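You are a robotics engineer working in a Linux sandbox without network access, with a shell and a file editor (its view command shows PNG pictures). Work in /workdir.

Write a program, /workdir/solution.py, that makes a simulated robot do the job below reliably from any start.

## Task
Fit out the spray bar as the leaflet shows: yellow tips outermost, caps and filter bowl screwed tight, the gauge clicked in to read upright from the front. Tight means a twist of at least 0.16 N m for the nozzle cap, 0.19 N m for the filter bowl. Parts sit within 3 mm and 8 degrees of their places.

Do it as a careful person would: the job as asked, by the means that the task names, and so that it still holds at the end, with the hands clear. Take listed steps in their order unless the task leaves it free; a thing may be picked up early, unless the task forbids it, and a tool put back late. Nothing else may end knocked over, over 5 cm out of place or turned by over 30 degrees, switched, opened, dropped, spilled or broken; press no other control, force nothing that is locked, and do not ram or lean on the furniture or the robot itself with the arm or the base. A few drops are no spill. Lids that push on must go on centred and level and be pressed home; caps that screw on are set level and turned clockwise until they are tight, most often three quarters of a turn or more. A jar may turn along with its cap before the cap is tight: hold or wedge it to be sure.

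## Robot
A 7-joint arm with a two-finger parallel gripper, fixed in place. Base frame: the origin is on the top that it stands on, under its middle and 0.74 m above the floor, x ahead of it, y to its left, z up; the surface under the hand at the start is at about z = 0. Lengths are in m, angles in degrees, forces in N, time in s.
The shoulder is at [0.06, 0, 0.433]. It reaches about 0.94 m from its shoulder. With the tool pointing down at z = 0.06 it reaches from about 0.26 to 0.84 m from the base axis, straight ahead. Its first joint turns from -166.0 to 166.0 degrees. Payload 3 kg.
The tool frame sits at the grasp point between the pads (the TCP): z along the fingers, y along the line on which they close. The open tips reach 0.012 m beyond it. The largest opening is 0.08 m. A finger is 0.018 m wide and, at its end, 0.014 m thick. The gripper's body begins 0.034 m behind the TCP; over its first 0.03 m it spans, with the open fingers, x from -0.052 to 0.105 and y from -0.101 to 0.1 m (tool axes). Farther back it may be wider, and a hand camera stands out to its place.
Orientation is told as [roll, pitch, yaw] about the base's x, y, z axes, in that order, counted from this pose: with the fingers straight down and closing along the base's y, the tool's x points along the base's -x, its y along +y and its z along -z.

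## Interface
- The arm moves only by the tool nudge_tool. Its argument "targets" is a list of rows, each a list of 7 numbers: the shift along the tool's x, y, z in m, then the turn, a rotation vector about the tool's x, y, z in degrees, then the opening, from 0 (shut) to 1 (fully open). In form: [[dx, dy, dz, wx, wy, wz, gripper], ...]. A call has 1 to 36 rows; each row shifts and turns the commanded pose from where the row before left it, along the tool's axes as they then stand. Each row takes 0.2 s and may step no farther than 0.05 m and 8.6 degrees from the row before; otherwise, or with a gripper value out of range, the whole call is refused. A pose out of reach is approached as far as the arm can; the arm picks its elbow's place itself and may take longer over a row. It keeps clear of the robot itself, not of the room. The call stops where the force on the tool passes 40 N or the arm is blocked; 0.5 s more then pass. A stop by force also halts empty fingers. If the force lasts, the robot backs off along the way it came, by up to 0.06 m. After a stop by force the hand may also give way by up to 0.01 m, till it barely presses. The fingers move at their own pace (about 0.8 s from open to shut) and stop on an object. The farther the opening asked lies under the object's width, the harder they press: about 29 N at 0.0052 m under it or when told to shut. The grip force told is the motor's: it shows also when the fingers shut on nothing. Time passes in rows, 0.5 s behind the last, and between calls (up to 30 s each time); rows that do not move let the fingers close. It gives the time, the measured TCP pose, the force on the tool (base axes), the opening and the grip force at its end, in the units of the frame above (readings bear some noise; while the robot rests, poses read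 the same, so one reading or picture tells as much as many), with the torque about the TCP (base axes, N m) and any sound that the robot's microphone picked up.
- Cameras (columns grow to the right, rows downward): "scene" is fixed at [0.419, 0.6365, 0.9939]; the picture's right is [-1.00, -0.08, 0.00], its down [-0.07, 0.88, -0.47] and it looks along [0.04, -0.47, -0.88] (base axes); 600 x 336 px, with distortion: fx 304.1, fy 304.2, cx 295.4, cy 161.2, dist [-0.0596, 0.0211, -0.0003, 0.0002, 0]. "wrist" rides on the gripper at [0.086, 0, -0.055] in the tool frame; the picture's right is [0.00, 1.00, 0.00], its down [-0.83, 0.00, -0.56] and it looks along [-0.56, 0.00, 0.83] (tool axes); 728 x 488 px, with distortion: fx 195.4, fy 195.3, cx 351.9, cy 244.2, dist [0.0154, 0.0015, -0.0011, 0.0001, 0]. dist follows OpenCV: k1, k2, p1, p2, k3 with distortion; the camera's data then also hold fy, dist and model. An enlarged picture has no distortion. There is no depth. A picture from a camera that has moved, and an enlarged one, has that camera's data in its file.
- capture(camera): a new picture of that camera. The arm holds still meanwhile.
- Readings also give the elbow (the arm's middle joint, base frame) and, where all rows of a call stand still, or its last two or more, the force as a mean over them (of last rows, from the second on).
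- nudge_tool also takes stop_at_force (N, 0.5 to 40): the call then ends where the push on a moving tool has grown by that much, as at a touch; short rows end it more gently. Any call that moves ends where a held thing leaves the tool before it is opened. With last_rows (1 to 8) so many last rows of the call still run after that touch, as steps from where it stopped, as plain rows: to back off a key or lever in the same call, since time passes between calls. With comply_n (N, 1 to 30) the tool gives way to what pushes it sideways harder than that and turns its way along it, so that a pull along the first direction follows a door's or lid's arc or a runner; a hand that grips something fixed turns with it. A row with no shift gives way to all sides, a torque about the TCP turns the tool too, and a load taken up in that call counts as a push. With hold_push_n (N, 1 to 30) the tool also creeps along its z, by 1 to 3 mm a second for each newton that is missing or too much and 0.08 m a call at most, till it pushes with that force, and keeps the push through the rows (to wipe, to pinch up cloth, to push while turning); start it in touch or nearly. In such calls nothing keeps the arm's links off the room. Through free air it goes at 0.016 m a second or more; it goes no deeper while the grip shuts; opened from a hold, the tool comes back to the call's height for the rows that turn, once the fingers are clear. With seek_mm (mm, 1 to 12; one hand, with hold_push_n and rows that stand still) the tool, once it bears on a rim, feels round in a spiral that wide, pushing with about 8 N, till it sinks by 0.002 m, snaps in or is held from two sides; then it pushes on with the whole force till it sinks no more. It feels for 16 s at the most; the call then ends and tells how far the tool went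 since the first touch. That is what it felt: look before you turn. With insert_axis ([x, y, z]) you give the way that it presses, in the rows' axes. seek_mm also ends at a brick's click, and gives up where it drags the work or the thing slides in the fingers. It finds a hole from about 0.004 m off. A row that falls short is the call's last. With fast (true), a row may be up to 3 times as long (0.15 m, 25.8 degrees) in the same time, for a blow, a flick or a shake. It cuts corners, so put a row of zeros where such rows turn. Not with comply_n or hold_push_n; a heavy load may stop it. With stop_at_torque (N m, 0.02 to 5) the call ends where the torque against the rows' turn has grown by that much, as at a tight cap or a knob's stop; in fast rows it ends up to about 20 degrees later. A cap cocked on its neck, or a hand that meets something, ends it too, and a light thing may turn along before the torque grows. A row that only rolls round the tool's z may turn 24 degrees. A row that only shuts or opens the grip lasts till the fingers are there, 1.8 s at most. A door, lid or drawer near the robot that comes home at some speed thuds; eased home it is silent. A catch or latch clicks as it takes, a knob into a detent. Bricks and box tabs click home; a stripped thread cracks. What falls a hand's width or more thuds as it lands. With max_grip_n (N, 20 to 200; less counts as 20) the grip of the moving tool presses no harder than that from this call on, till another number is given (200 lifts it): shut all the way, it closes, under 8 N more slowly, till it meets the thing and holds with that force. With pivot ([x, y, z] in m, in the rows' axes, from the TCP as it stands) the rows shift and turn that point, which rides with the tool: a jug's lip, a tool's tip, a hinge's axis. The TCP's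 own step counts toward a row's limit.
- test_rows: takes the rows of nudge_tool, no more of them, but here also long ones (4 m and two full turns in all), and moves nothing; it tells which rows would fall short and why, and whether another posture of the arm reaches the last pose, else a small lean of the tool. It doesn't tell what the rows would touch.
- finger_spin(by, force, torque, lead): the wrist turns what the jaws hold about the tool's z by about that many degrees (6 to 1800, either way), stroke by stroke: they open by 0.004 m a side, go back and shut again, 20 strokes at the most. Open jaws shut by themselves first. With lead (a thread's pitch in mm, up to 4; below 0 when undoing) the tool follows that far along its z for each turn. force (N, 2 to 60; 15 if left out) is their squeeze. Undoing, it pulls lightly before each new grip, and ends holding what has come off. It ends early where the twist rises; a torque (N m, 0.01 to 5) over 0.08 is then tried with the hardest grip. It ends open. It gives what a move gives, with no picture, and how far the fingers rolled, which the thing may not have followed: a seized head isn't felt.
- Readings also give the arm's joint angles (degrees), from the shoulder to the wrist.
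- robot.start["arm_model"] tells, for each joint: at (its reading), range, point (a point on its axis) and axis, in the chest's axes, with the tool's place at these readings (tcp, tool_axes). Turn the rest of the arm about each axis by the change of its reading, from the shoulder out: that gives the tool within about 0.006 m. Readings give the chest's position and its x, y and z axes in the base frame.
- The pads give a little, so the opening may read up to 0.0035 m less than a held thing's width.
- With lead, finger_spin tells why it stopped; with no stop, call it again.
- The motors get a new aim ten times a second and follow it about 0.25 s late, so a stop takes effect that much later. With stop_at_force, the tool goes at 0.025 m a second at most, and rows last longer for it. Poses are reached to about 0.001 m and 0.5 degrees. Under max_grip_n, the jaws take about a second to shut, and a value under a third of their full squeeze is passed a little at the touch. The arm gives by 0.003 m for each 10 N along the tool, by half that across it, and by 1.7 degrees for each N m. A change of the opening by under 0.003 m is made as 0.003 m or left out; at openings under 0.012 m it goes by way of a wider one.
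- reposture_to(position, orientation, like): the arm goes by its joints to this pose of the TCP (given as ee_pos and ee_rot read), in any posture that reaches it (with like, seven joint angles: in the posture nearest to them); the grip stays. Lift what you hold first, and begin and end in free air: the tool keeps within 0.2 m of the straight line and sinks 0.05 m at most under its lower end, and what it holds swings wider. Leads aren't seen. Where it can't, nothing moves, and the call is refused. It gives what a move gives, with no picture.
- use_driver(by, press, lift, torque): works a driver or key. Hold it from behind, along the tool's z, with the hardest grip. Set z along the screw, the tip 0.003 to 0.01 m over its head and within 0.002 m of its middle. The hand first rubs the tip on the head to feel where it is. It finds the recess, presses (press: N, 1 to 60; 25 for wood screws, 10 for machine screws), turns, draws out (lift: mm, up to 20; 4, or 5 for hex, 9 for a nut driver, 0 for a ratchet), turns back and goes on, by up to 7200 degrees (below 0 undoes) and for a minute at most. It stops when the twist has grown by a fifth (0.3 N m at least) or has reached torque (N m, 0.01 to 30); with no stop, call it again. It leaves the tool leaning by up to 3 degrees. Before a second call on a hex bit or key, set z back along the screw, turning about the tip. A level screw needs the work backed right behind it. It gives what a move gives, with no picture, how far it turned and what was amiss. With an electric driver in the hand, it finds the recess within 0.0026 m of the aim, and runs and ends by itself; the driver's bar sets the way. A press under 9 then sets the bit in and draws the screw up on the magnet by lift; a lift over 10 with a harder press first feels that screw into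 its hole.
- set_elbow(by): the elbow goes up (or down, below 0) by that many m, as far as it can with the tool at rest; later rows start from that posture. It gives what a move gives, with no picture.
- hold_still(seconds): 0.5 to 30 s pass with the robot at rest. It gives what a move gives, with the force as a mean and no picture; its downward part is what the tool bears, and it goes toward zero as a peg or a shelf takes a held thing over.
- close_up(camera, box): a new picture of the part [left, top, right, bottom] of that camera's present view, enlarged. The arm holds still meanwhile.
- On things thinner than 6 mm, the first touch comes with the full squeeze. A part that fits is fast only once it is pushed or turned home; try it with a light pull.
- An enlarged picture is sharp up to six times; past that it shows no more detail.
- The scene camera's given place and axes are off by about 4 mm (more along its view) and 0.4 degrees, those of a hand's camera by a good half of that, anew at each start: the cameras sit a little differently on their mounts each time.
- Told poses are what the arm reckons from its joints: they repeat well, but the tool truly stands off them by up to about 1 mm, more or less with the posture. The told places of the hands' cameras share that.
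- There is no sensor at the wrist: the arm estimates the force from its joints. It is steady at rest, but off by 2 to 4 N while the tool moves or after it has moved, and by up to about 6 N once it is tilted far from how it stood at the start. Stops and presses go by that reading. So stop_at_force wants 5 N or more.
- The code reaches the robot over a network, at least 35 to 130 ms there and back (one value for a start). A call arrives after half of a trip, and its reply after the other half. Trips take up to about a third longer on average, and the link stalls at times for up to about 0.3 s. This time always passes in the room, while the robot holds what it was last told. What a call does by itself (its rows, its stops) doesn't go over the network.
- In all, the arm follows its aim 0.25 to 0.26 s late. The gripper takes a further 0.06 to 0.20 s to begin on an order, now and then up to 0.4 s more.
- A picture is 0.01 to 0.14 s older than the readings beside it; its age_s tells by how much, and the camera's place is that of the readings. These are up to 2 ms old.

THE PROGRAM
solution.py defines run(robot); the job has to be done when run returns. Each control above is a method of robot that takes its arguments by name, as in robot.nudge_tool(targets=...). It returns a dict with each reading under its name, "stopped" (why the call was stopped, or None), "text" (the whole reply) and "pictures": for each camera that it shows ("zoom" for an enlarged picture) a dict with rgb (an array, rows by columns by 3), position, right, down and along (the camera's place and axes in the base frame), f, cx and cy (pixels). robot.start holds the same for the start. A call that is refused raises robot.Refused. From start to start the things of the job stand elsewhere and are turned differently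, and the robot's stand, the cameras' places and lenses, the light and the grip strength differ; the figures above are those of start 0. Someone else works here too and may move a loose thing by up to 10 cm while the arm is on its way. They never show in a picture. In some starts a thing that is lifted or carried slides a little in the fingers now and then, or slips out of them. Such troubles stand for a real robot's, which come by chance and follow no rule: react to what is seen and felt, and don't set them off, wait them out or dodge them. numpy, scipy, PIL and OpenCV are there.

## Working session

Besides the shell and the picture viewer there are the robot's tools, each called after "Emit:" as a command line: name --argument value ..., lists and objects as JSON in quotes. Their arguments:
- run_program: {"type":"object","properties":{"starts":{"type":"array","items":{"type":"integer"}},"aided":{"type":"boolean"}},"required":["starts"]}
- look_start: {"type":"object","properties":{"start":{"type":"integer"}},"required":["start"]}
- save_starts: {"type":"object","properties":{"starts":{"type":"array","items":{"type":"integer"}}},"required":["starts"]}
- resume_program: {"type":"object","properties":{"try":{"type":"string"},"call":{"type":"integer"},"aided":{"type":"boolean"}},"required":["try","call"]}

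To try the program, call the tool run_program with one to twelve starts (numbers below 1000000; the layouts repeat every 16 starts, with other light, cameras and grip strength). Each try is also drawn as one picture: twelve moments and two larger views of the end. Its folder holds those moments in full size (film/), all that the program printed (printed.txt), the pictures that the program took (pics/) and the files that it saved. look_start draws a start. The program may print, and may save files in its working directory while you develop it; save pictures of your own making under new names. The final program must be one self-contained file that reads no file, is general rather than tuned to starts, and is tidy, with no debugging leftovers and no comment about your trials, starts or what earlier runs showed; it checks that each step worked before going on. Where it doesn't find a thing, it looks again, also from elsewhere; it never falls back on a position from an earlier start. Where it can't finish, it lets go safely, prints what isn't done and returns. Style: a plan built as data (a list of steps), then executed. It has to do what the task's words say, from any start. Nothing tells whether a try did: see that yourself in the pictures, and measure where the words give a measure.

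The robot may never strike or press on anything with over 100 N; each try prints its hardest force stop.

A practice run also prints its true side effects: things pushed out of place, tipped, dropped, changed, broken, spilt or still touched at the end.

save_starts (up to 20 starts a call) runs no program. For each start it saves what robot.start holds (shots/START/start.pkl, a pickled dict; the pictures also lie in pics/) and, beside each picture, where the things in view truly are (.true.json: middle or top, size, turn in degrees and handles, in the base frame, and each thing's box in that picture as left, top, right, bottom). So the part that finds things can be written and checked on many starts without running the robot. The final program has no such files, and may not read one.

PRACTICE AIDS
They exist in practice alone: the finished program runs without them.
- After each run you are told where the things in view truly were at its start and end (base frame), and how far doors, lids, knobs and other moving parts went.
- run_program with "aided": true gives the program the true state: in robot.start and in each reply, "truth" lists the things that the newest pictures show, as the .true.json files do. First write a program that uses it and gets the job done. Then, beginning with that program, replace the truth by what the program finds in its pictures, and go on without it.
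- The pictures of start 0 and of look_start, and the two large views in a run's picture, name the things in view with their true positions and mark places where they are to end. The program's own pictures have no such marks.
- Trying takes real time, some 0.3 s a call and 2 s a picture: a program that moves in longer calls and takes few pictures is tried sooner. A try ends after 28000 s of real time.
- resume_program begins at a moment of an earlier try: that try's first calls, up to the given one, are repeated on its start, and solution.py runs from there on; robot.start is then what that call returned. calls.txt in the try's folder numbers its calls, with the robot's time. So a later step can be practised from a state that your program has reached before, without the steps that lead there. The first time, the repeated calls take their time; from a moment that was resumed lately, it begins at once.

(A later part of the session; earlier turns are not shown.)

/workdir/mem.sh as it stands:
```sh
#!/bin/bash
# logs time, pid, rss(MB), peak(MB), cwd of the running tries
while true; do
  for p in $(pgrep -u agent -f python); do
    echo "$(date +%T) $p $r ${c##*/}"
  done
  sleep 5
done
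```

```bash
cd /workdir; pkill -f mem.sh; wc -l src/*; cat src/f_work.py
```

```text
   190 src/a_geometry.py
   418 src/b_vision.py
   408 src/c_bench.py
   178 src/d_arm.py
   310 src/e_plan.py
   613 src/f_work.py
  2117 total


# ---------------------------------------------------------------- the work

PLAN = [
    (STRAINER, 'port 1'), (SEAL, 'port 1'), (YELLOW_TIP, 'port 1'), (CAP, 'port 1'),
    (STRAINER, 'port 2'), (STRAINER, 'port 3'), (STRAINER, 'port 4'),
    (SEAL, 'port 2'), (SEAL, 'port 3'), (SEAL, 'port 4'),
    (BLUE_TIP, 'port 2'), (BLUE_TIP, 'port 3'), (YELLOW_TIP, 'port 4'),
    (CAP, 'port 2'), (CAP, 'port 3'), (CAP, 'port 4'),
    (ELEMENT, 'neck'), (BOWL, 'neck'), (GAUGE, 'coupler'),
]
ARM_GIVE = 0.0003     # m for each N along the tool
FINGER_TIPS = 0.012   # m beyond the TCP
THREAD_LEAD = 3       # mm for each turn
THREAD_LENGTH = 1200  # degrees from set on to tight, about
TRIES = 3             # to put a part on with one grip
NEEDLE_AT_REST = 220  # its bearing in the bar's frame when the dial reads upright from the front


@dataclass
class Load:
    """The part in the hand, with its pose in the tool frame and the opening that frees it."""
    kind: Kind
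    held: Pose
    opening: float
    askew: bool = False
    needle: np.ndarray = None
    tries: int = 0

    @property
    def points(self):
        return Thing(self.kind, self.held).solid.skin(0.01)


class Fitter:
    def __init__(self, robot):
        self.arm = Arm(robot)
        self.bench = self.planner = self.load = None
        self.tried = []

    # ---- moving and looking

    def travel(self, goal, posture):
        """Goes to a pose along a free route, and plans anew when the arm refuses a stretch."""
        refused = []
        while len(refused) < 5:
            route = self.planner.route(posture, self.load.points if self.load else None, refused)
            for frame, via in zip([*self.arm.model.frames(route)[:-1], goal], route):
                if not self.arm.swing(frame, via):
                    refused.append((self.arm.posture, via))
                    break
                self.check_grip()
            else:
                return
        raise Trouble('the arm refuses to go there')

    @contextmanager
    def visit(self, way):
        """Goes to the top of a way, and back there afterwards from wherever on it the hand is."""
        self.travel(way.goal.shifted(way.hover), way.posture)
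        try:
            yield
        finally:
            self.withdraw(way)

    def withdraw(self, way):
        """Goes back up a way. A part that holds fast is let go."""
        arm = self.arm
        rise = way.goal.origin[2] + way.lift[2] - arm.aim.origin[2]
        if rise > 0:
            lifted = arm.aim.shifted(UP * rise)
            if self.load and arm.move(lifted, 0.005, stop_at_force=18):
                self.let_go()
            arm.reach(lifted, 0.008)
        share = (way.goal.origin[2] + way.hover[2] - arm.aim.origin[2]) / (way.hover[2] - way.lift[2])
        if share > 0.05:
            arm.reach(arm.aim.shifted((way.hover - way.lift) * share), 0.02)

    def lookout(self, azimuth, reach, height):
        """A frame of the tool that looks down on the bench, with its posture (None if out of reach)."""
        model = self.arm.model
        frame = Frame(model.shoulder * (1, 1, 0) + level(azimuth) * reach + UP * height, tool_axes(azimuth, -15))
        origins, axes = frame.origin[None], frame.axes[None]
        postures, reached = model.inverse(origins, axes, model.seeds(origins, axes)[:, 0])
        return frame, postures[0] if reached[0] else None

    def survey(self):
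        """Calibrates the camera on the fingers, finds the fixed things, then the sockets and the parts."""
        arm = self.arm
        arm.set_opening(0.08)
        views, fingers = [], []
        for azimuths in ((-60, 0, 60), (30, -30, -90, 90)):
            for azimuth in azimuths:
                arm.swing(*self.lookout(azimuth, 0.36, 0.36))
                fingers.append(arm.picture(arm.tool.origin, 0.085))
                views.append(arm.look())
            try:
                arm.calibrate(fingers, views)
                self.bench = Bench(views)
                break
            except Trouble as trouble:
                last = trouble
        else:
            raise last
        self.planner = Planner(arm, self.bench)
        sightings = []
        for along in sorted((-0.15, 0.17, 0.5), key=lambda u: -bearing(self.bench.bar.outer([u, 0, 0]))):
            self.look_at(self.bench.bar.outer([along, 0, 0]))
            sightings += self.sight_sockets()
        self.bench.align_bar(sightings)

    def sight_sockets(self):
        """The places of the nearby sockets."""
        whole, sightings = View(self.arm.lens, self.arm.tool @ self.arm.mount, self.arm.blockers(self.arm.tool)), []
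        for name, (_, _, _, (shape, height)) in SOCKETS.items():
            pose = self.bench.socket(name, height)
            if whole.shows(pose.foot[None], 0.008)[0] and angle_between(whole.camera.origin - pose.foot, UP) < 36:
                view = self.arm.look(pose.foot, 0.05)
                pose, quality = shape.fit(shape.search(pose, view, 0.012)[0], view, (0.003, 0.003, 0.001))
                if quality > 0.7:
                    sightings.append((name, pose.foot))
        return sightings

    def look_at(self, point, height=0.3):
        """Goes to where the camera overlooks a point and notes the parts that it sees."""
        offset = (point - self.arm.model.shoulder) * (1, 1, 0)
        hand = np.vstack(hand_points(0.08, 0.03))
        for back in (0., 0.08, 0.16, 0.24):
            reach = np.clip(np.linalg.norm(offset) - back, 0.36, 0.66 - back)
            frame, posture = self.lookout(np.clip(bearing(offset), -105, 105), reach, height)
            if posture is not None and clearance(frame.outer(hand), self.bench.obstacles()).min() > 0.025:
                self.travel(frame, posture)
                self.arm.set_opening(0.08)
                self.bench.notice(self.arm.look(), self.arm.look)
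                return

    def search(self, kind):
        """Looks all over the bench, from near to far, until a part of that kind turns up; last at those that were doubted."""
        bench, top = self.bench, self.bench.top
        points = top.frame.outer(patch(*(np.linspace(0.13 - half, half - 0.13, int(half / 0.11)) for half in top.high[:2])))
        points += self.planner.chance.normal(0, 0.025, points.shape) * (1, 1, 0)
        for point in sorted(points, key=lambda point: np.linalg.norm(point - self.arm.tool.origin)):
            if bench.at_hand(kind):
                return
            with suppress(Trouble):
                self.look_at(point, 0.24)
        while bench.doubted and not bench.at_hand(kind):
            self.look_at(bench.doubted.pop().pose.foot, 0.2)
        if not bench.at_hand(kind):
            raise Trouble(f'no {kind.name} was found')

    def look_closely(self, shape, pose, span):
        """An enlarged view of something that should lie within a span of that pose."""
        middle, size = pose.at(shape.height / 2), max(shape.height, 2 * shape.radius)
        view = self.arm.look(middle, size + 0.02 + 2 * span)
        view.blockers += self.bench.screens(view.camera.origin, middle, 0.7 * size + span, pose)
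        return view

    def measure(self, shape, pose, span, *doubts):
        return shape.locate(pose, self.look_closely(shape, pose, span), span, *doubts)

    def cost_of(self, way):
        """A way's cost, raised for each time that the like of it was tried in this step."""
        return way.cost + 3 * sum(np.linalg.norm(frame.origin - way.goal.origin) < 0.015
                                  and angle_between(frame.axes[:, 0], way.goal.axes[:, 0]) < 25 for frame in self.tried)

    # ---- the part in the hand

    def is_holding(self):
        return not self.arm.lost_hold and self.arm.gap > self.load.kind.width - 0.004

    def check_grip(self):
        if self.load and not self.is_holding():
            raise Trouble(f'the {self.load.kind.name} slipped out of the fingers')

    def measure_load(self):
        """Finds out how the part sits in the fingers now."""
        load, shape = self.load, self.load.kind.held
        if load.askew:
            return self.check_grip()
        view = self.arm.look(load.held.outer(self.arm.tool).at(shape.height / 2), max(shape.height, 2 * shape.radius) + 0.035)
        self.check_grip()
        pose = shape.follow(load.held.outer(view.tool), view, load.kind.play)
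        if shape.likeness(pose, view) < 0.35:
            load.askew = True
            raise Trouble(f'the {load.kind.name} was not seen in the fingers')
        load.held = between_pads(shape.righted(pose, view).inner(view.tool))
        if load.kind is GAUGE and shape.legibility(pose, view) > (0.4 if load.needle is None else 0.6):
            load.needle = shape.needle(pose, view) @ view.tool.axes

    # ---- taking a part

    def choose(self, kind, socket):
        """The best part of a kind and the way to take it."""
        seat = self.bench.socket(socket, kind.seat)
        turns = lattice(HEADINGS, [0] if kind.torque else LEANS)
        onward = np.full(len(turns), np.inf)
        for way in self.planner.placings(kind, socket, [grasp_frame(kind, seat, tool_axes(*angles)) for angles in turns]):
            onward[way.index] = way.cost
        things = sorted(self.bench.at_hand(kind), key=lambda thing: np.linalg.norm(thing.pose.foot - seat.foot))
        things = [thing for thing in things if thing.socket] or things
        best = np.inf, None, None
        for thing in things:
            for way in self.planner.grasps(thing):
                lean = upright_lean(thing.pose.inner(way.goal))
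                fitting = np.abs(turns[:, 1] - lean) < (2 if kind.torque else 5.5)
                if kind is GAUGE:
                    fitting &= (np.abs((turns[:, 0] - way.heading + 180) % 360 - 180) < 6) & (lean < 5)
                direct = onward[fitting].min(initial=np.inf) + (lean / 30) ** 2
                by_bench = 5 + (max(lean - 22 - kind.slack, -50 - kind.slack - lean, 0) / 6) + (lean / 60) ** 2
                best = min(best, (self.cost_of(way) + min(direct, by_bench), thing, way), key=lambda option: option[0])
            if best[0] < 1.5:
                break
        if best[1]:
            return best[1:]
        for thing in things:
            ways = self.rescues(thing)
            if ways:
                return thing, min(ways, key=self.cost_of)
        for thing in things:
            for blocker in self.blockers(thing):
                ways = self.planner.grasps(blocker) or self.rescues(blocker)
                if ways:
                    return blocker, min(ways, key=self.cost_of)
        self.bench.loose.remove(things[0])
        self.bench.doubted.append(things[0])
        raise Trouble(f'the hand has no way to the {kind.name}')

    def rescues(self, thing):
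        """The ways to a part that the pads cannot take squarely."""
        ways = self.planner.end_grips(thing)
        return [way for way in ways if self.cost_of(way) < 4] or self.planner.pinches(thing) or ways

    def blockers(self, thing):
        """The loose parts nearby without which the hand would have a way to a part."""
        loose = self.bench.loose
        gaps = {other: np.linalg.norm(other.pose.foot - thing.pose.foot) for other in loose if other is not thing}
        for other in sorted((other for other in gaps if gaps[other] < 0.14), key=gaps.get):
            loose.remove(other)
            freed = self.planner.grasps(thing) or self.rescues(thing)
            loose.append(other)
            if freed:
                yield other

    def take(self, thing, way):
        arm, kind = self.arm, thing.kind
        arm.set_opening(way.opening)
        self.tried.append(way.goal)
        with self.visit(way):
            self.bench.notice(arm.look(), arm.look, thing)
            goal = self.aim_at(thing, way.goal, way.askew, again=False)
            if self.planner.clearances(*(np.array([value]) for value in (goal.origin, goal.axes, way.lift, way.hover)),
                                       arm.opening, self.bench.obstacles(thing.pose, thing.floor))[0] < 0.0003:
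                self.tried.pop()
                raise Trouble(f'the way to the {kind.name} is not free')
            arm.reach(goal.shifted(way.hover))
            if arm.move(goal.shifted(way.lift), 0.01, stop_at_force=10) or arm.move(goal, 0.004, stop_at_force=10):
                raise Trouble(f'the hand met something on its way to the {kind.name}')
            if np.linalg.norm(goal.origin - arm.tool.origin) > 0.004:
                raise Trouble(f'the arm fell short of the {kind.name}')
            goal = self.aim_at(thing, goal, way.askew, again=True)
            if np.linalg.norm(goal.origin - arm.tool.origin) > 0.0012 and not way.askew:
                arm.move(goal, 0.004, stop_at_force=10)
            self.bench.loose.remove(thing)
            self.bench.handled.add(kind)
            self.close_on(thing, way.askew)
            if kind.torque and thing.socket:
                self.unscrew()
        if not self.load:
            self.bench.loose.append(thing)
            raise Trouble(f'the {kind.name} did not come with the hand')
        self.measure_load()

    def aim_at(self, thing, goal, askew, again):
        """Looks at a part, unless it is hidden from here, and corrects the frame to grip it in."""
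        kind, shape, before, span = thing.kind, thing.shape, thing.pose, 0.003 if again else 0.008
        view = self.look_closely(shape, before, span)
        if view.shows(thing.solid.skin(0.005)).mean() < 0.4:
            return goal
        pose, likeness = shape.locate(before, view, span, (0, 0, 0) if abs(before.axis[2]) > 0.999 else (2, 2, 4))
        if likeness < (0.25 if again else 0.5):
            self.bench.loose.remove(thing)
            self.bench.refuted.append(before)
            raise Trouble(f'the {kind.name} is no longer where it was')
        if again and likeness < 0.6:
            return goal
        if askew:
            sight, shift = unit(before.foot - view.camera.origin), pose.at(kind.grip) - before.at(kind.grip)
            shift = (shift - sight * (shift @ sight)) * (1, 1, 0)
            thing.pose = Pose(before.foot + shift, before.axis)
            return goal.shifted(shift)
        thing.pose = shape.righted(pose, view)
        swivel = (bearing(thing.pose.axis) - bearing(goal.axes[:, 1])) % 180 - 90 if before.is_lying else 0
        return grasp_frame(kind, thing.pose, turn(UP * swivel) @ goal.axes, thing.floor)

    def close_on(self, thing, askew):
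        arm, kind = self.arm, thing.kind
        held = thing.pose.inner(arm.tool)
        self.load = Load(kind, held if askew else between_pads(held), arm.opening, askew, tries=TRIES if thing.socket else 0)
        arm.set_opening(kind.squeeze)
        arm.lost_hold = False
        if not self.is_holding() or (arm.gap > 2 * kind.shape.radius + 0.002 and not askew):
< truncated lines 312-330 >
...       raise Trouble(f'there is no room to put the {kind.name} down')

    def resting_frame(self, axes, spot):
        """The tool's frame with which the part in it just touches the bench at a spot."""
        shape, pose = self.load.kind.shape, self.load.held.outer(Frame(np.zeros(3), axes))
        lowest_pad = (axes @ PAD_MIDDLE)[2] - pad_reach(axes[2])
        return Frame(spot - np.r_[pose.at(shape.height / 2)[:2], min(shape.lowest_point(pose), lowest_pad - 0.001)], axes)

    def lower(self, way, spot):
        arm, bench, kind = self.arm, self.bench, self.load.kind
        with self.visit(way):
            with suppress(Trouble):
                self.measure_load()
            self.check_grip()
            goal = self.resting_frame(way.goal.axes, spot)
            if not arm.move(goal.shifted(way.lift), 0.01, stop_at_force=10):
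                arm.move(goal.shifted(UP * -0.001), 0.002, stop_at_force=6)
            pose = self.load.held.outer(arm.tool)
            self.let_go()
        rests = kind.resting_poses(pose.at(kind.mark), kind.mark)
        bench.loose.append(Thing(kind, max(rests, key=lambda rest: rest.axis @ pose.axis)))
        bench.notice(arm.look(), arm.look)

    def let_go(self):
        self.arm.set_opening(self.load.opening)
        self.load = None

    # ---- putting it on the bar

    def way_to_socket(self, socket):
        """The way to the socket for the part as it is held, or None."""
        load, kind = self.load, self.load.kind
        cocked = kind.torque and abs(upright_lean(load.held)) > 3
        if load.askew or cocked or load.tries >= TRIES or (kind is GAUGE and load.needle is None):
            return None
        seat = self.bench.socket(socket, kind.seat)
        goals = [self.seating_frame(heading, seat) for heading in (HEADINGS[:1] if kind is GAUGE else HEADINGS)]
        ways = self.planner.placings(kind, socket, goals, load.points, self.peek(goals[0], socket)) \
            or self.planner.placings(kind, socket, goals, load.points)
        return min(ways, key=self.cost_of, default=None)

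    def peek(self, goal, socket):
        """How far the part has to hover beyond its socket for the camera to see what it goes onto."""
        kind, (shape, height) = self.load.kind, self.load.kind.guide
        shown = shape.z[1:][shape.coloured]
        guide = Cylinder(self.bench.socket(socket, height + shown.min()), shape.radius, np.ptp(shown)).skin(1)
        for peek in np.arange(0, 0.05, 0.005):
            hover = goal.shifted(UP * (kind.entry - kind.seat + 0.016) + np.cross(goal.axes[:, 1], UP) * peek)
            rays = np.linspace(self.arm.mount.origin, hover.inner(guide), 40).reshape(-1, 3)
            if Thing(kind, self.load.held).solid.distance(rays).min() > 0:
                break
        return peek

    def seating_frame(self, heading, seat):
        """The tool's frame with which the part in it has the pose of the seat."""
        axes = upright_axes(self.load.held, heading)
        axes = turn(UP * -self.misturn(axes)) @ axes
        return Frame(seat.foot - axes @ self.load.held.foot, axes)

    def misturn(self, axes):
        """With these tool axes: by how much a dial in the hand is turned from reading upright."""
        if self.load.needle is None:
            return 0.
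        return (bearing(axes @ self.load.needle) - bearing(self.bench.bar.axes[:, 0]) - NEEDLE_AT_REST + 180) % 360 - 180

    def find_seat(self, kind, socket):
        """Where the part's foot belongs, by a look at what it goes onto. A very clear look overrules the survey."""
        shape, height = kind.guide
        expected = self.bench.socket(socket, height)
        pose, likeness = self.measure(shape, expected, 0.003, (0, 0, 0), 0.0005)
        off = pose.foot - expected.foot
        if likeness > 0.95 and 0.002 < np.hypot(*off[:2]) < 0.007:
            self.bench.shift_bar(off * (1, 1, 0))
        elif likeness < 0.5 or np.linalg.norm(off) > 0.004:
            pose = expected
        return Pose(np.r_[pose.foot[:2], kind.seat], UP)

    def put(self, socket, way):
        """Puts the part on and checks it. One that has left the hand over its socket is checked as well."""
        kind = self.load.kind
        seat, fast = self.bench.socket(socket, kind.seat), not kind.torque
        self.load.tries += 1
        self.tried.append(way.goal)
        self.arm.heard = ''
        try:
            with self.visit(way):
                self.measure_load()
                seat = self.find_seat(kind, socket)
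                self.insert(way, seat)
                fast = fast or self.screw()
                self.let_go()
        except Trouble:
            if (self.load and self.is_holding()) or np.linalg.norm(self.arm.tool.origin - way.goal.origin - way.hover) > 0.02:
                raise
            self.load = None
        self.check_seat(Thing(kind, seat, socket), fast)

    def insert(self, way, seat):
        """Brings the part down onto its seat. If it stops on a rim, the arm feels round for the way in."""
        arm, kind = self.arm, self.load.kind
        goal = self.seating_frame(way.heading, seat)
        if angle_between(goal.axes[:, 2], way.goal.axes[:, 2]) > (3 if kind.torque else 6):
            raise Trouble(f'the {kind.name} has turned in the fingers')
        arm.reach(goal.shifted(way.lift), 0.008)
        self.check_grip()
        arm.move(goal.shifted(UP * (kind.catch - kind.seat)), 0.003, stop_at_force=kind.push)
        if self.push_down(goal, kind.push) > kind.catch - kind.seat:
            arm.call('nudge_tool', targets=[[0.] * 6 + [arm.opening / 0.08]] * 3, hold_push_n=8, seek_mm=4,
                     insert_axis=(-UP @ arm.tool.axes).tolist())
            self.check_grip()
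            if self.push_down(goal, kind.push) > kind.catch - kind.seat:
                raise Trouble(f'the {kind.name} does not go into place')

    def push_down(self, goal, force):
        """Goes down to a frame, or until something has borne the force twice at one height. Gives the height left."""
        arm = self.arm
        for _ in range(4):
            before = arm.tool.origin[2]
            deepest = Frame(np.r_[arm.aim.origin[:2], goal.origin[2] - 0.001 - ARM_GIVE * force], goal.axes)
            if not arm.move(deepest, 0.0012, stop_at_force=force) or before - arm.tool.origin[2] < 0.0005:
                break
        return arm.tool.origin[2] - goal.origin[2]

    def screw(self):
        """Turns a part until the twist is reached and it turns no farther. Tells whether it has run down its thread."""
        arm, turned = self.arm, 0
        while turned < 3 * THREAD_LENGTH:
            stopped = arm.call('finger_spin', by=1440, force=15 if turned < THREAD_LENGTH - 300 else 30,
                               torque=self.load.kind.torque, lead=THREAD_LEAD)
            rolled = abs(arm.reply['fingers rolled'])
            turned += rolled
            if 'twist' in str(stopped) and (rolled < 10 or turned > THREAD_LENGTH + 200):
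                return turned > THREAD_LENGTH / 2
            if rolled < 10:
                break
        return False

    def unscrew(self):
        for _ in range(3):
            self.arm.call('finger_spin', by=-1800, force=30, torque=2 * self.load.kind.torque, lead=-THREAD_LEAD)
            if self.arm.gap < self.load.kind.width + 0.002:
                break
        self.arm.set_opening(self.load.kind.squeeze)

    # ---- checking it

    def check_seat(self, thing, fast):
        """Looks at a part that was put on, if in doubt again from above. One that isn't in its place is pressed home,
        or else counts as loose."""
        kind = thing.kind
        placed, seen = self.judge(thing)
        for other in [] if placed else self.ways_onto(thing):
            with self.visit(other):
                placed, seen = self.judge(thing)
        if kind is SEAL and not placed:
            placed = self.lift_off(thing)
        elif not kind.torque and (not placed or (kind is GAUGE and 'snap' not in self.arm.heard)):
            placed = self.press_home(thing)
        if not (placed and fast):
            self.bench.loose += [seen] if seen and kind is not SEAL else []
            raise Trouble(f'the {kind.name} is not in its place')
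        self.bench.fitted.append(replace(thing, pose=self.bench.socket(thing.socket, kind.seat)))

    def judge(self, thing):
        """Whether a part on the bar shows where it belongs, and the part as it was seen, if at all."""
        pose, likeness = self.measure(thing.shape, thing.pose, 0.003, (3, 3, 0))
        off = pose.foot - thing.pose.foot
        placed = likeness > (0.45 if thing.kind.torque else 0.8) and angle_between(pose.axis, UP) < 8 \
            and np.hypot(*off[:2]) < 0.005 and abs(off[2]) < 0.0045
        return placed, replace(thing, pose=pose) if likeness > 0.45 else None

    def ways_onto(self, thing):
        """The best way, if there is any, to set the fingertips on top of a part on the bar."""
        goals = [Frame(thing.pose.at(thing.kind.shape.height + FINGER_TIPS), tool_axes(heading)) for heading in HEADINGS]
        return self.planner.ways(goals, 0.016, 0.03, opening_for(thing.kind), self.bench.obstacles(thing.pose))[:1]

    def press_home(self, thing):
        """Presses a part down with the fingertips. Tells whether they end where its top belongs."""
        for way in self.ways_onto(thing):
            with self.visit(way):
                self.arm.set_opening(thing.kind.stride)
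                return abs(self.push_down(way.goal.shifted(UP * -0.002), thing.kind.push + 5) - 0.002) < 0.0025
        return False

    def lift_off(self, seal):
        """Takes a seal that hangs askew on the strainer's knob to the bench; pressing would only jam it. The pads
        catch it only where it is widest, so they try from side after side. Tells whether it has dropped into place instead."""
        hanging, strainer = Thing(SEAL, Pose(seal.pose.at(0.006), UP)), self.bench.socket(seal.socket, STRAINER.seat)
        goals = [grasp_frame(SEAL, hanging.pose, tool_axes(*angles)) for angles in lattice(HEADINGS, LEANS)]
        ways, sides = self.planner.placings(SEAL, seal.socket, goals), []
        for _ in range(7 * bool(ways)):
            way = min(ways, key=lambda way: way.cost + 3 * sum(abs(way.goal.axes[:, 1] @ side) > 0.8 for side in sides))
            sides.append(way.goal.axes[:, 1])
            with self.visit(way):
                if self.judge(seal)[0]:
                    return True
                if self.measure(BARE_STRAINER, strainer, 0.003)[1] > 0.9:
                    break
                self.arm.set_opening(opening_for(SEAL, askew=True))
                self.arm.move(way.goal, 0.003, stop_at_force=7)
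                self.close_on(hanging, askew=True)
                if self.arm.reply['gripper_force'] < 0.5:
                    self.let_go()
            if self.load:
                self.set_down()
        return False

    def inspect(self, kind, socket):
        """Looks whether a lost part has landed on its socket, or else whether the parts that were put on there are gone."""
        bench = self.bench
        if any(thing.socket == socket for thing in bench.loose):
            return
        for way in self.ways_onto(Thing(kind, bench.socket(socket, kind.catch))):
            with self.visit(way):
                for height in np.arange(kind.seat, kind.entry, 0.012) if bench.missing(kind) else []:
                    pose, likeness = self.measure(kind.fitted, bench.socket(socket, height), 0.003, (3, 3, 0), 0.004)
                    if likeness > (0.6 if kind.torque else 0.8):
                        (bench.fitted if kind is SEAL else bench.loose).append(Thing(kind, pose, socket))
                        return
                for thing in [thing for thing in reversed(bench.fitted) if thing.socket == socket]:
                    guide, height = thing.kind.guide
                    if self.judge(thing)[1] or self.measure(guide, bench.socket(socket, height), 0.003)[1] < 0.6:
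                        return
                    bench.fitted.remove(thing)

    # ---- one step of the plan

    def pending(self):
        done = [(thing.kind, thing.socket) for thing in self.bench.fitted] if self.bench else []
        return [step for step in PLAN if step not in done]

    def fit(self, kind, socket):
        """Takes a part and puts it on, by way of the bench if it needs another grip, for as long as there is hope.
        Leaves off if an earlier step has come undone. When a trouble comes back, the part may be leaning somewhere."""
        self.tried, troubles = [], Counter()
        self.bench.elusive, self.bench.refuted = None, []
        for _ in range(20):
            try:
                if not self.load:
                    if troubles:
                        self.inspect(kind, socket)
                    if self.pending()[0] != (kind, socket):
                        return
                    self.search(kind)
                    self.take(*self.choose(kind, socket))
                way = self.load.kind is kind and self.way_to_socket(socket)
                if way:
                    return self.put(socket, way)
                self.set_down()
            except Trouble as trouble:
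                troubles[str(trouble)] += 1
                if troubles[str(trouble)] > 7:
                    raise
                if troubles[str(trouble)] > 1:
                    self.bench.elusive = kind
                self.recover()
        raise Trouble(max(troubles, key=troubles.get, default=f'the {kind.name} could not be gripped the right way'))

    def recover(self):
        """Lets things come to rest and, with an empty hand, looks at what lies under it."""
        self.arm.call('hold_still', seconds=2.)
        if self.load and not self.is_holding():
            self.load = None
        if not self.load:
            with suppress(Trouble):
                self.look_at(self.arm.tool.origin, 0.22)

    def retire(self):
        """Puts down whatever the hand still holds and takes the hand up, clear of the bench."""
        for _ in range(3):
            with suppress(Trouble):
                if self.load and self.is_holding():
                    self.set_down()
                self.load = None
                if self.planner:
                    self.travel(*self.lookout(bearing(self.arm.tool.origin), 0.36, 0.36))
                return


def run(robot):
    fitter, reason = Fitter(robot), 'parts keep coming off'
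    try:
        fitter.survey()
        for _ in range(2 * len(PLAN)):
            if fitter.pending():
                fitter.fit(*fitter.pending()[0])
    except (Trouble, robot.Refused) as trouble:
        reason = trouble
    fitter.retire()
    if fitter.pending():
        left = ', '.join(f'{kind.name} on {socket}' for kind, socket in fitter.pending())
        print(f'Stopped because {reason}. Not done: {left}.')
```

```bash
cd /workdir; cat src/b_vision.py
```

```text
# ---------------------------------------------------------------- pictures

# Mixes of log red, green and blue that make a colour stand out against the bench.
CHANNELS = {
    'red': (1., -1., 0.),
    'yellow': (0.7, 0.3, -1.),
    'blue': (-0.7, -0.3, 1.),
    'green': (-0.8, 1., -0.2),
    'dark': (-1 / 3, -1 / 3, -1 / 3),
    'light': (1 / 3, 1 / 3, 1 / 3),
    'pale': (1.2, -1.8, 1.2),
}


class View:
    """A picture, the frame of its camera (right, down, along) and the boxes of the hand that are in its way."""

    def __init__(self, picture, camera, blockers=()):
        self.camera, self.blockers, self.channels = camera, list(blockers), {}
        self.focal = np.array([picture['f'], picture.get('fy', picture['f'])])
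        self.centre = np.array([picture['cx'], picture['cy']])
        self.dist = np.array(picture.get('dist', np.zeros(5)), float)
        self.size = np.array(picture['rgb'].shape[1::-1])
        self.log = np.log(cv2.GaussianBlur(picture['rgb'].astype(np.float32), (0, 0), 0.7) + 8)

    def project(self, points):
        local = self.camera.inner(points)
        depth = np.maximum(local[..., 2], 1e-3)
        x, y = np.clip(local[..., 0] / depth, -5, 5), np.clip(local[..., 1] / depth, -5, 5)
        k1, k2, p1, p2, k3 = self.dist
        r2 = x * x + y * y
        gain = 1 + r2 * (k1 + r2 * (k2 + r2 * k3))
        bent = [x * gain + 2 * p1 * x * y + p2 * (r2 + 2 * x * x), y * gain + 2 * p2 * x * y + p1 * (r2 + 2 * y * y)]
        return np.stack(bent, -1) * self.focal + self.centre

    def shows(self, points, margin=0.001):
        pixels = self.project(points)
        shown = ((pixels > 3) & (pixels < self.size - 4)).all(-1) & (self.camera.inner(points)[..., 2] > 0.01)
        for box in self.blockers:
            shown &= ~box.hides(self.camera.origin, points, margin)
        return shown

    def pixels_per_metre(self, point):
        return self.focal[0] / self.camera.inner(point)[2]

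    def channel(self, name):
        if name not in self.channels:
            self.channels[name] = self.log @ np.float32(CHANNELS[name])
        return self.channels[name]

    def point_at(self, pixel, height):
        """The point of that height which a pixel shows."""
        lens = np.array([[self.focal[0], 0, self.centre[0]], [0, self.focal[1], self.centre[1]], [0, 0, 1]])
        way = self.camera.axes @ np.r_[cv2.undistortPoints(np.array([[pixel]], float), lens, self.dist).ravel(), 1]
        return self.camera.origin + way * (height - self.camera.origin[2]) / min(way[2], -0.05)

    def cover(self, solids, above=-0.005):
        """The pixels that the solids cover, as far as they stand above a height."""
        mask = np.zeros(self.size[::-1], np.uint8)
        for solid in solids:
            points = solid.skin(0.02)
            points = points[(self.camera.inner(points)[:, 2] > 0.015) & (points[:, 2] > above)]
            if len(points) > 2:
                cv2.fillConvexPoly(mask, cv2.convexHull(np.round(self.project(points)).astype(np.int32)), 1)
        return mask > 0


def sample(image, pixels):
    return ndimage.map_coordinates(image, [pixels[..., 1], pixels[..., 0]], order=1, mode='nearest')


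def find_edges(view, image, points, tangents, outward, reach):
    """For points of a contour: the steepest outward fall of the image nearby, as pixels, normals and strengths."""
    pixels = view.project(points)
    normals = unit(view.project(points + 1e-5 * tangents) - pixels)[:, ::-1] * (1, -1)
    normals *= np.sign(((view.project(points + 1e-5 * outward) - pixels) * normals).sum(1))[:, None]
    steps = np.arange(-reach - 1.5, reach + 1.6, 0.5)
    profile = sample(image, pixels[:, None] + steps[:, None] * normals[:, None])
    fall = profile[:, :-4] + profile[:, 1:-3] - profile[:, 3:-1] - profile[:, 4:]
    steps = steps[2:-2]
    best = (fall * (1 - 0.3 * (steps / reach) ** 2))[:, 1:-1].argmax(1) + 1
    before, peak, after = (fall[np.arange(len(best)), best + k] for k in (-1, 0, 1))
    offset = steps[best] + 0.5 * np.clip(0.5 * (before - after) / np.minimum(before - 2 * peak + after, -1e-6), -1, 1)
    return pixels + offset[:, None] * normals, normals, peak / 2


def solve(residuals, count):
    """One Gauss-Newton step from zero."""
    now = residuals(np.zeros(count))
    slopes = np.stack([(residuals(step) - now) / 1e-3 for step in np.eye(count) * 1e-3], 1)
    return -np.linalg.lstsq(slopes, now, rcond=None)[0]


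class Shape:
    """A solid of revolution. Its outline is a list of (radius, height, coloured) in mm, where coloured
    tells whether the stretch that ends there stands out in the channel. Where the flanks mirror
    their surroundings, the rims alone make the contour."""

    def __init__(self, channel, outline, contrast=0.12, flanks=True):
        table = np.array(outline, float)
        self.channel, self.contrast, self.flanks = channel, contrast, flanks
        self.r, self.z, self.coloured = table[:, 0] * MM, table[:, 1] * MM, table[1:, 2] > 0
        self.radius, self.height = self.r.max(), self.z.max()

    def lowest_point(self, pose):
        return pose.foot[2] + (self.z * pose.axis[2] - self.r * np.hypot(*pose.axis[:2])).min()

    def rims(self, pose):
        """Points round all corners of the outline."""
        return np.vstack([Cylinder(Pose(pose.at(z), pose.axis), r, 0).skin(1) for r, z in zip(self.r, self.z)])

    def looks_coloured(self, eye, points):
        """Whether the rays from the eye through the points first meet a coloured stretch (all in own axes)."""
        way = points - eye
        nearest, coloured = np.full(len(points), np.inf), np.zeros(len(points), bool)
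        with np.errstate(all='ignore'):
            for r0, z0, r1, z1, flag in zip(self.r, self.z, self.r[1:], self.z[1:], self.coloured):
                if z0 == z1:
                    t = (z0 - eye[2]) / way[:, 2]
                    r = np.linalg.norm(eye[:2] + t[:, None] * way[:, :2], axis=1)
                    hits = [(t, (r - r0) * (r - r1) <= 0)]
                else:
                    slope = (r1 - r0) / (z1 - z0)
                    start, gain = r0 + slope * (eye[2] - z0), slope * way[:, 2]
                    a = (way[:, :2] ** 2).sum(1) - gain ** 2
                    b = way[:, :2] @ eye[:2] - start * gain
                    root = np.sqrt(b * b - a * (eye[:2] @ eye[:2] - start ** 2))
                    hits = [(t, (eye[2] + t * way[:, 2] - z0) * (eye[2] + t * way[:, 2] - z1) <= 0)
                            for t in ((-b - root) / a, (-b + root) / a)]
                for t, valid in hits:
                    first = valid & (t > 0) & (t < nearest)
                    nearest[first], coloured[first] = t[first], flag
        return coloured

    def contour(self, pose, view):
        """The visible border of the coloured area: points, tangents and outward directions."""
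        across = unit(np.cross(pose.axis, view.camera.origin - pose.foot + 1e-7))
        frame = Frame(pose.foot, np.stack([np.cross(across, pose.axis), across, pose.axis], 1))
        eye = frame.inner(view.camera.origin)
        pitch = (self.radius + self.height) / 50
        points, tangents = [], []
        for r, z in zip(self.r, self.z):
            angles = np.linspace(0, 2 * np.pi, int(2 * np.pi * r / pitch), endpoint=False)
            points.append(np.stack([r * np.cos(angles), r * np.sin(angles), z + 0 * angles], 1))
            tangents.append(np.stack([-np.sin(angles), np.cos(angles), 0 * angles], 1))
        for r0, z0, r1, z1 in zip(self.r, self.z, self.r[1:], self.z[1:]):
            cosine = 2 if z0 == z1 else (r0 + (r1 - r0) / (z1 - z0) * (eye[2] - z0)) / max(eye[0], 1e-9)
            if self.flanks and abs(cosine) < 1:
                shares = np.arange(0.5, abs(z1 - z0) / pitch)[:, None] * pitch / abs(z1 - z0)
                for side in (-1, 1):
                    radial = np.array([cosine, side * np.sqrt(1 - cosine ** 2), 0])
                    a, b = radial * r0 + UP * z0, radial * r1 + UP * z1
                    points.append(a + (b - a) * shares)
                    tangents.append(unit(b - a) + 0 * shares)
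        points, tangents = np.vstack(points), np.vstack(tangents)
        aside = unit(np.cross(tangents, points - eye))
        left, right = (self.looks_coloured(eye, points + side * 3e-5 * aside) for side in (-1, 1))
        keep = (left != right) & view.shows(frame.outer(points))
        outward = np.where(left[:, None], aside, -aside)
        return frame.outer(points[keep]), tangents[keep] @ frame.axes.T, outward[keep] @ frame.axes.T

    def search(self, pose, view, span, plane=np.eye(3)[:2]):
        """The best of a grid of shifts of the pose in a plane, and how well its contour lies on edges."""
        points, _, outward = (array[::2] for array in self.contour(pose, view))
        if len(points) < 8:
            return pose, 0.
        image, score = view.channel(self.channel), 0.
        while span > 0.0003:
            pitch = span / 6
            shifts = lattice(*[np.arange(-6, 7) * pitch] * 2) @ plane
            aside = outward * max(0.8 * pitch, 1.2 / view.pixels_per_metre(pose.foot))
            inside, outside = (sample(image, view.project(points + shifts[:, None] + side * aside)) for side in (-1, 1))
            scores = np.clip((inside - outside) / (3 * self.contrast), -1, 1).mean(1)
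            score, shift = scores.max(), shifts[scores.argmax()]
            pose, points, span = Pose(pose.foot + shift, pose.axis), points + shift, span / 4
        return pose, score

    def likeness(self, pose, view):
        """The share of the contour that has the colour inside it and not outside."""
        points, _, outward = self.contour(pose, view)
        if len(points) < 12:
            return 0.
        image, aside = view.channel(self.channel), outward * max(0.8 * MM, 1.5 / view.pixels_per_metre(pose.foot))
        inside, outside = (sample(image, view.project(points + side * aside)) for side in (-1, 1))
        return float(np.mean(inside - outside > 1.5 * self.contrast))

    def sight(self, pose, view, reach):
        """Points of the contour, each with the pixel where its edge shows, the edge's normal and its strength."""
        points, tangents, outward = self.contour(pose, view)
        return points, *find_edges(view, view.channel(self.channel), points, tangents, outward, reach)

    def fit(self, pose, view, shift_doubt, turn_doubt=(0, 0, 0), axes=np.eye(3), expected=None, hinge=None):
        """Fits the contour to the edges of a view. The doubts (m and degrees, in the given axes) tell how far
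        it may stray from the expected pose, turning about the height of the hinge. Gives the pose and
        the share of the contour that lies on edges."""
        expected, hinge = expected or pose, hinge or self.height / 2
        doubts = np.r_[shift_doubt, np.radians(turn_doubt), 0.4] + 1e-9
        swell, quality = 0., 0.
        for reach in (9, 6, 4, 3, 2.5, 2.5):
            points, edges, normals, strength = self.sight(pose, view, reach)
            if len(points) < 12:
                return pose, 0.
            hub, pixels = pose.at(hinge), view.project(points)
            strayed = np.r_[(hub - expected.at(hinge)) @ axes, np.cross(expected.axis, pose.axis) @ axes, swell]
            error = ((edges - pixels) * normals).sum(1) - swell
            moves = [axis + 0 * points for axis in axes.T] + [np.cross(axis, points - hub) for axis in axes.T]
            slopes = np.stack([((view.project(points + 1e-6 * move) - pixels) * normals).sum(1) / 1e-6
                               for move in moves] + [np.ones(len(points))], 1)
            sharp = np.clip(strength / self.contrast - 0.5, 0, 1)
            weight = np.sqrt(sharp / (1 + (3 * error / reach) ** 2) * 50 / len(points))
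            step = doubts * np.linalg.lstsq(np.vstack([np.eye(7), slopes * doubts * weight[:, None]]),
                                            np.r_[-strayed / doubts, error * weight], rcond=None)[0]
            axis = turn(np.degrees(axes @ step[3:6])) @ pose.axis
            pose = Pose(hub + axes @ step[:3] - axis * hinge, axis)
            swell, quality = swell + step[6], float(np.mean((np.abs(error) < 1.8) & (strength > self.contrast)))
        return pose, quality

    def locate(self, pose, view, span, turn_doubt=(0, 0, 0), height_doubt=0.0015):
        """The pose within a span of the given one that fits a view, and the likeness there."""
        pose, _ = self.fit(self.search(pose, view, span)[0], view, (0.003, 0.003, height_doubt), turn_doubt)
        return pose, self.likeness(pose, view)

    def righted(self, pose, view):
        """The pose with foot and head the right way round, for shapes whose contour doesn't tell."""
        return pose

    def follow(self, expected, view, play):
        """The pose of a part in the fingers, which may have slid down between them or turned about the pads."""
        pads, axes = view.tool.outer(PAD_MIDDLE), tool_axes(bearing(view.tool.axes[:, 1]) - 90)
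        hinge = (pads - expected.foot) @ expected.axis
        pose, quality = self.fit(expected, view, (0.0002, 0.0004, 0.0002), (0.3, 0.5, 0.3), axes)
        if self.likeness(pose, view) > 0.6 and np.linalg.norm((pose.foot - expected.foot) @ axes[:, ::2]) < play:
            return expected
        plane, doubts = axes.T[::2] * [[0.25], [1]], (0.0006, 0.0004, 0.003)
        starts = [self.search(Pose(pads + rotation @ (expected.foot - pads), rotation @ expected.axis), view, 0.01, plane)
                  for rotation in turn(np.arange(-40, 41, 5)[:, None] * axes[:, 1])]
        slid = self.fit(starts[len(starts) // 2][0], view, doubts, (0.3, 0.3, 0.3), axes, expected, hinge)
        turned = self.fit(max(starts, key=lambda start: start[1])[0], view, doubts, (0.3, 6, 0.3), axes, expected, hinge)
        unlikely = 0.15 + angle_between(turned[0].axis, expected.axis) / 100
        return (pose, slid[0], turned[0])[np.argmax([quality - 0.05, slid[1], turned[1] - unlikely])]


def disc(radius):
    return Shape('dark', [(0, 0, 0), (radius, 0, 1)])


class Band(Shape):
    """A ring that lies on a red flange as wide as itself, and is known by hiding the red there."""

    def likeness(self, pose, view):
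        toward = unit((view.camera.origin - pose.foot) * (1, 1, 0))
        near = pose.foot + turn(np.linspace(-50, 50, 15)[:, None] * UP) @ toward * self.radius
        ring, flange = (sample(view.channel('red'), view.project(near + UP * height)) for height in (0.0025, -0.004))
        return float(np.mean(flange - ring > 0.4))


class Sleeve(Shape):
    """The cap. Its contour is alike from both ends, but its head has a narrow hole and its foot a wide bore."""
    RINGS = (0.0055, 0.0108, 0.0152)

    def righted(self, pose, view):
        head_on = pose.axis @ (view.camera.origin - pose.at(self.height / 2)) > 0
        end = Pose(pose.at(self.height * head_on), pose.axis * (1 if head_on else -1))
        rings = np.array([Cylinder(end, radius, 0).skin(1) for radius in self.RINGS])
        if angle_between(end.axis, view.camera.origin - end.foot) > 72 or view.shows(rings).mean() < 0.7:
            return pose
        hole, bore = np.abs(np.diff(sample(view.channel('light'), view.project(rings)), axis=0))
        doubt = np.median(bore - hole if head_on else hole - bore)
        return Pose(pose.at(self.height), -pose.axis) if doubt > 0.2 else pose


class Dial(Shape):
    """The gauge. Its case is a mirror, so it is known by its white face with the hub, the needle and the ticks
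    or, where that is turned away, by its brass stem."""
    FACE, HUB = Shape('light', [(0, 0, 0), (23.5, 0, 1)], 0.1), disc(2.25)
    TICK_ANGLES, TICK_RADII = -13. * np.arange(21), np.where(np.arange(21) % 5, 20., 19.35) * MM

    def shows_face(self, pose, view):
        return angle_between(pose.axis, view.camera.origin - pose.at(self.height)) < 68

    def on_face(self, pose, radii, angles):
        across = unit(np.cross(pose.axis, [0.48, 0.64, 0.6]))
        angles = np.radians(angles)[..., None]
        directions = across * np.cos(angles) + np.cross(pose.axis, across) * np.sin(angles)
        return pose.at(self.height) + np.asarray(radii)[..., None] * directions

    def ticks(self, pose, view):
        """The angle of the scale's zero, and where each tick shows and how clearly."""
        spokes = self.on_face(pose, np.linspace(0.006, 0.015, 12), np.arange(360.)[:, None])
        zero = ndimage.gaussian_filter1d(sample(view.channel('red'), view.project(spokes)).mean(1), 3, mode='wrap').argmax()
        radii, sides = np.arange(17, 23.1, 0.15)[:, None] * MM, np.linspace(-6, 6, 33)
        patches = self.on_face(pose, radii, zero + self.TICK_ANGLES[:, None, None] + sides)
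        dark = sample(view.channel('dark'), view.project(patches))
        dark -= np.median(dark, 2, keepdims=True)
        strength = dark.max((1, 2))
        weight = np.maximum(dark - 0.4 * strength[:, None, None], 1e-9)
        radius, side = ((weight * value).sum((1, 2)) / weight.sum((1, 2)) for value in (radii, sides))
        points = self.on_face(pose, radius, zero + self.TICK_ANGLES + side)
        return zero + np.median(side), points, strength * ((weight > 1e-6).mean((1, 2)) < 0.2)

    def needle(self, pose, view):
        return self.on_face(pose, 1., self.ticks(pose, view)[0]) - pose.at(self.height)

    def sight(self, pose, view, reach):
        if not self.shows_face(pose, view):
            return super().sight(pose, view, reach)
        zero, found, strength = self.ticks(pose, view)
        points = self.on_face(pose, self.TICK_RADII, zero + self.TICK_ANGLES)
        shown = np.repeat(np.flatnonzero(view.shows(points)), 4)
        normals = np.resize([[1., 0.], [0., 1.], [-1., 0.], [0., -1.]], (len(shown), 2))
        return points[shown], view.project(found[shown]), normals, strength[shown]

    def legibility(self, pose, view):
        """The share of the ticks that show where they should."""
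        if not self.shows_face(pose, view):
            return 0.
        points, pixels, _, strength = self.sight(pose, view, 0)
        near = np.linalg.norm(view.project(points) - pixels, axis=1) < 0.8 * MM * view.pixels_per_metre(pose.foot)
        return float(np.mean(near & (strength > self.contrast))) if len(points) > 24 else 0.

    def likeness(self, pose, view):
        if not self.shows_face(pose, view):
            return super().likeness(pose, view)
        return max(self.legibility(pose, view), self.FACE.likeness(Pose(pose.at(self.height), pose.axis), view))

    def search(self, pose, view, span, plane=np.eye(3)[:2]):
        if not self.shows_face(pose, view):
            return super().search(pose, view, span, plane)
        face, score = self.FACE.search(Pose(pose.at(self.height), pose.axis), view, span, plane)
        hub, _ = self.HUB.search(face, view, 0.004, plane)
        by_face, by_hub = (Pose(top.at(-self.height), pose.axis) for top in (face, hub))
        legibility = self.legibility(by_hub, view)
        return by_hub if legibility > 0.3 else by_face, (score + legibility) / 2

    def fit(self, pose, view, *doubts):
        fitted, quality = super().fit(pose, view, *doubts)
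        return fitted if quality > 0.4 else pose, quality


def pad_edges():
    """Edges of the black pads of the open hand, in the tool frame: points, tangents and outward directions."""
    shares = np.linspace(0, 1, 14)[:, None]
    rows = []
    for side in (-1, 1):
        for a, b, outward in (((-9, 41, -5.35), (-9, 46, -5.35), (0, 0, -1)),
                              ((9, 42.5, 9.4), (9, 47.5, 9.4), (0, 0, 1)),
                              ((9, 49.3, -4), (9, 49.3, 7), (0, 1, 0))):
            a, b, outward = (np.array(vector) * (1, side, 1) for vector in (a, b, outward))
            rows.append(np.stack([(a + (b - a) * shares) * MM, unit(b - a) + 0 * shares, outward + 0 * shares]))
    return np.concatenate(rows, 1)


def fit_mount(pictures, told):
    """The camera's true frame in the tool frame, from pictures of the open fingers, and the share of edges found."""
    points, tangents, outward = pad_edges()
    views = [View(picture, told) for picture in pictures]
    images = [view.channel('dark') for view in views]
    doubts = np.array([2 * MM] * 3 + [0.15] * 3)

    def place(change):
        for view in views:
            view.camera = Frame(told.origin + change[:3] * doubts[:3], turn(change[3:] * doubts[3:]) @ told.axes)

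    def contrast(change):
        place(change)
        return sum(np.clip(sample(image, view.project(points - outward * 0.6 * MM))
                           - sample(image, view.project(points + outward * 0.6 * MM)), -0.5, 0.5).sum()
                   for view, image in zip(views, images))

    shifts = lattice(np.arange(-3.6, 3.7, 0.4), np.arange(-3.6, 3.7, 0.4), np.arange(-7, 7.1, 1)) @ told.axes.T
    change = max((np.r_[shift, 0, 0, 0] for shift in shifts), key=contrast)
    for reach in (6, 4, 3, 2.5, 2.5):
        place(change)
        found = [find_edges(view, image, points, tangents, outward, reach) for view, image in zip(views, images)]

        def errors(step):
            place(change + step)
            return np.concatenate([((view.project(points) - edges) * normals).sum(1)
                                   for view, (edges, normals, _) in zip(views, found)])

        sharp = np.concatenate([strength for _, _, strength in found]) > 0.15
        weight = sharp * np.sqrt(1 / (1 + (4 * errors(0) / reach) ** 2) / len(views))
        change = change + solve(lambda step: np.r_[errors(step) * weight, change + step], 6)
    quality = np.mean(sharp & (np.abs(errors(0)) < 1))
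    return views[0].camera, quality


def tint_of(view):
    """Red against green and green against blue, which shadows leave alone."""
    return view.log[..., :2] - view.log[..., 1:]


def bench_tint(views):
    """The tint of the bench's green top: the commonest one among the greenish pixels."""
    tints = np.vstack([tint_of(view)[::4, ::4].reshape(-1, 2) for view in views])
    greenness = tints[:, 1] - tints[:, 0]
    return np.median(tints[greenness > np.percentile(greenness, 90) - 0.1], 0)


def sort_pixels(view, bench):
    """Masks of the colours that matter, given the bench's tint."""
    tint, light = tint_of(view) - np.float32(bench), view.channel('light')
    masks = {'bench': np.linalg.norm(tint, axis=-1) < 0.14}
    for name, direction, strength in (('red', -9, 0.65), ('yellow', 63, 0.45), ('green', 147, 0.33), ('blue', -125, 0.45),
                                      ('neutral', -45, 0.13)):
        along, across = tint @ level(direction)[:2], tint @ level(direction + 90)[:2]
        masks[name] = (along > strength) & (np.abs(across) < 0.5 * along + 0.05)
    small = [cv2.resize(np.float32(image), None, fx=0.125, fy=0.125, interpolation=cv2.INTER_AREA)
             for image in (masks['bench'] * light, masks['bench'])]
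    lit, share = (cv2.GaussianBlur(image, (0, 0), 3) + 1e-3 * image.mean() + 1e-9 for image in small)
    light = light - cv2.resize(lit / share, light.shape[::-1])
    shadow = masks['bench'] & (light > -0.9) & (cv2.morphologyEx(light, cv2.MORPH_BLACKHAT, np.ones((19, 19))) < 0.45)
    masks['black'] = (light < -0.45) & (np.linalg.norm(tint, axis=-1) < 0.45) & ~shadow
    masks['pale'] = masks['neutral'] & ~masks['red'] & (light > -0.1)
    masks['grey'] = masks['neutral'] & (light < 0)
    masks['other'] = ~masks['bench']
    return masks
```

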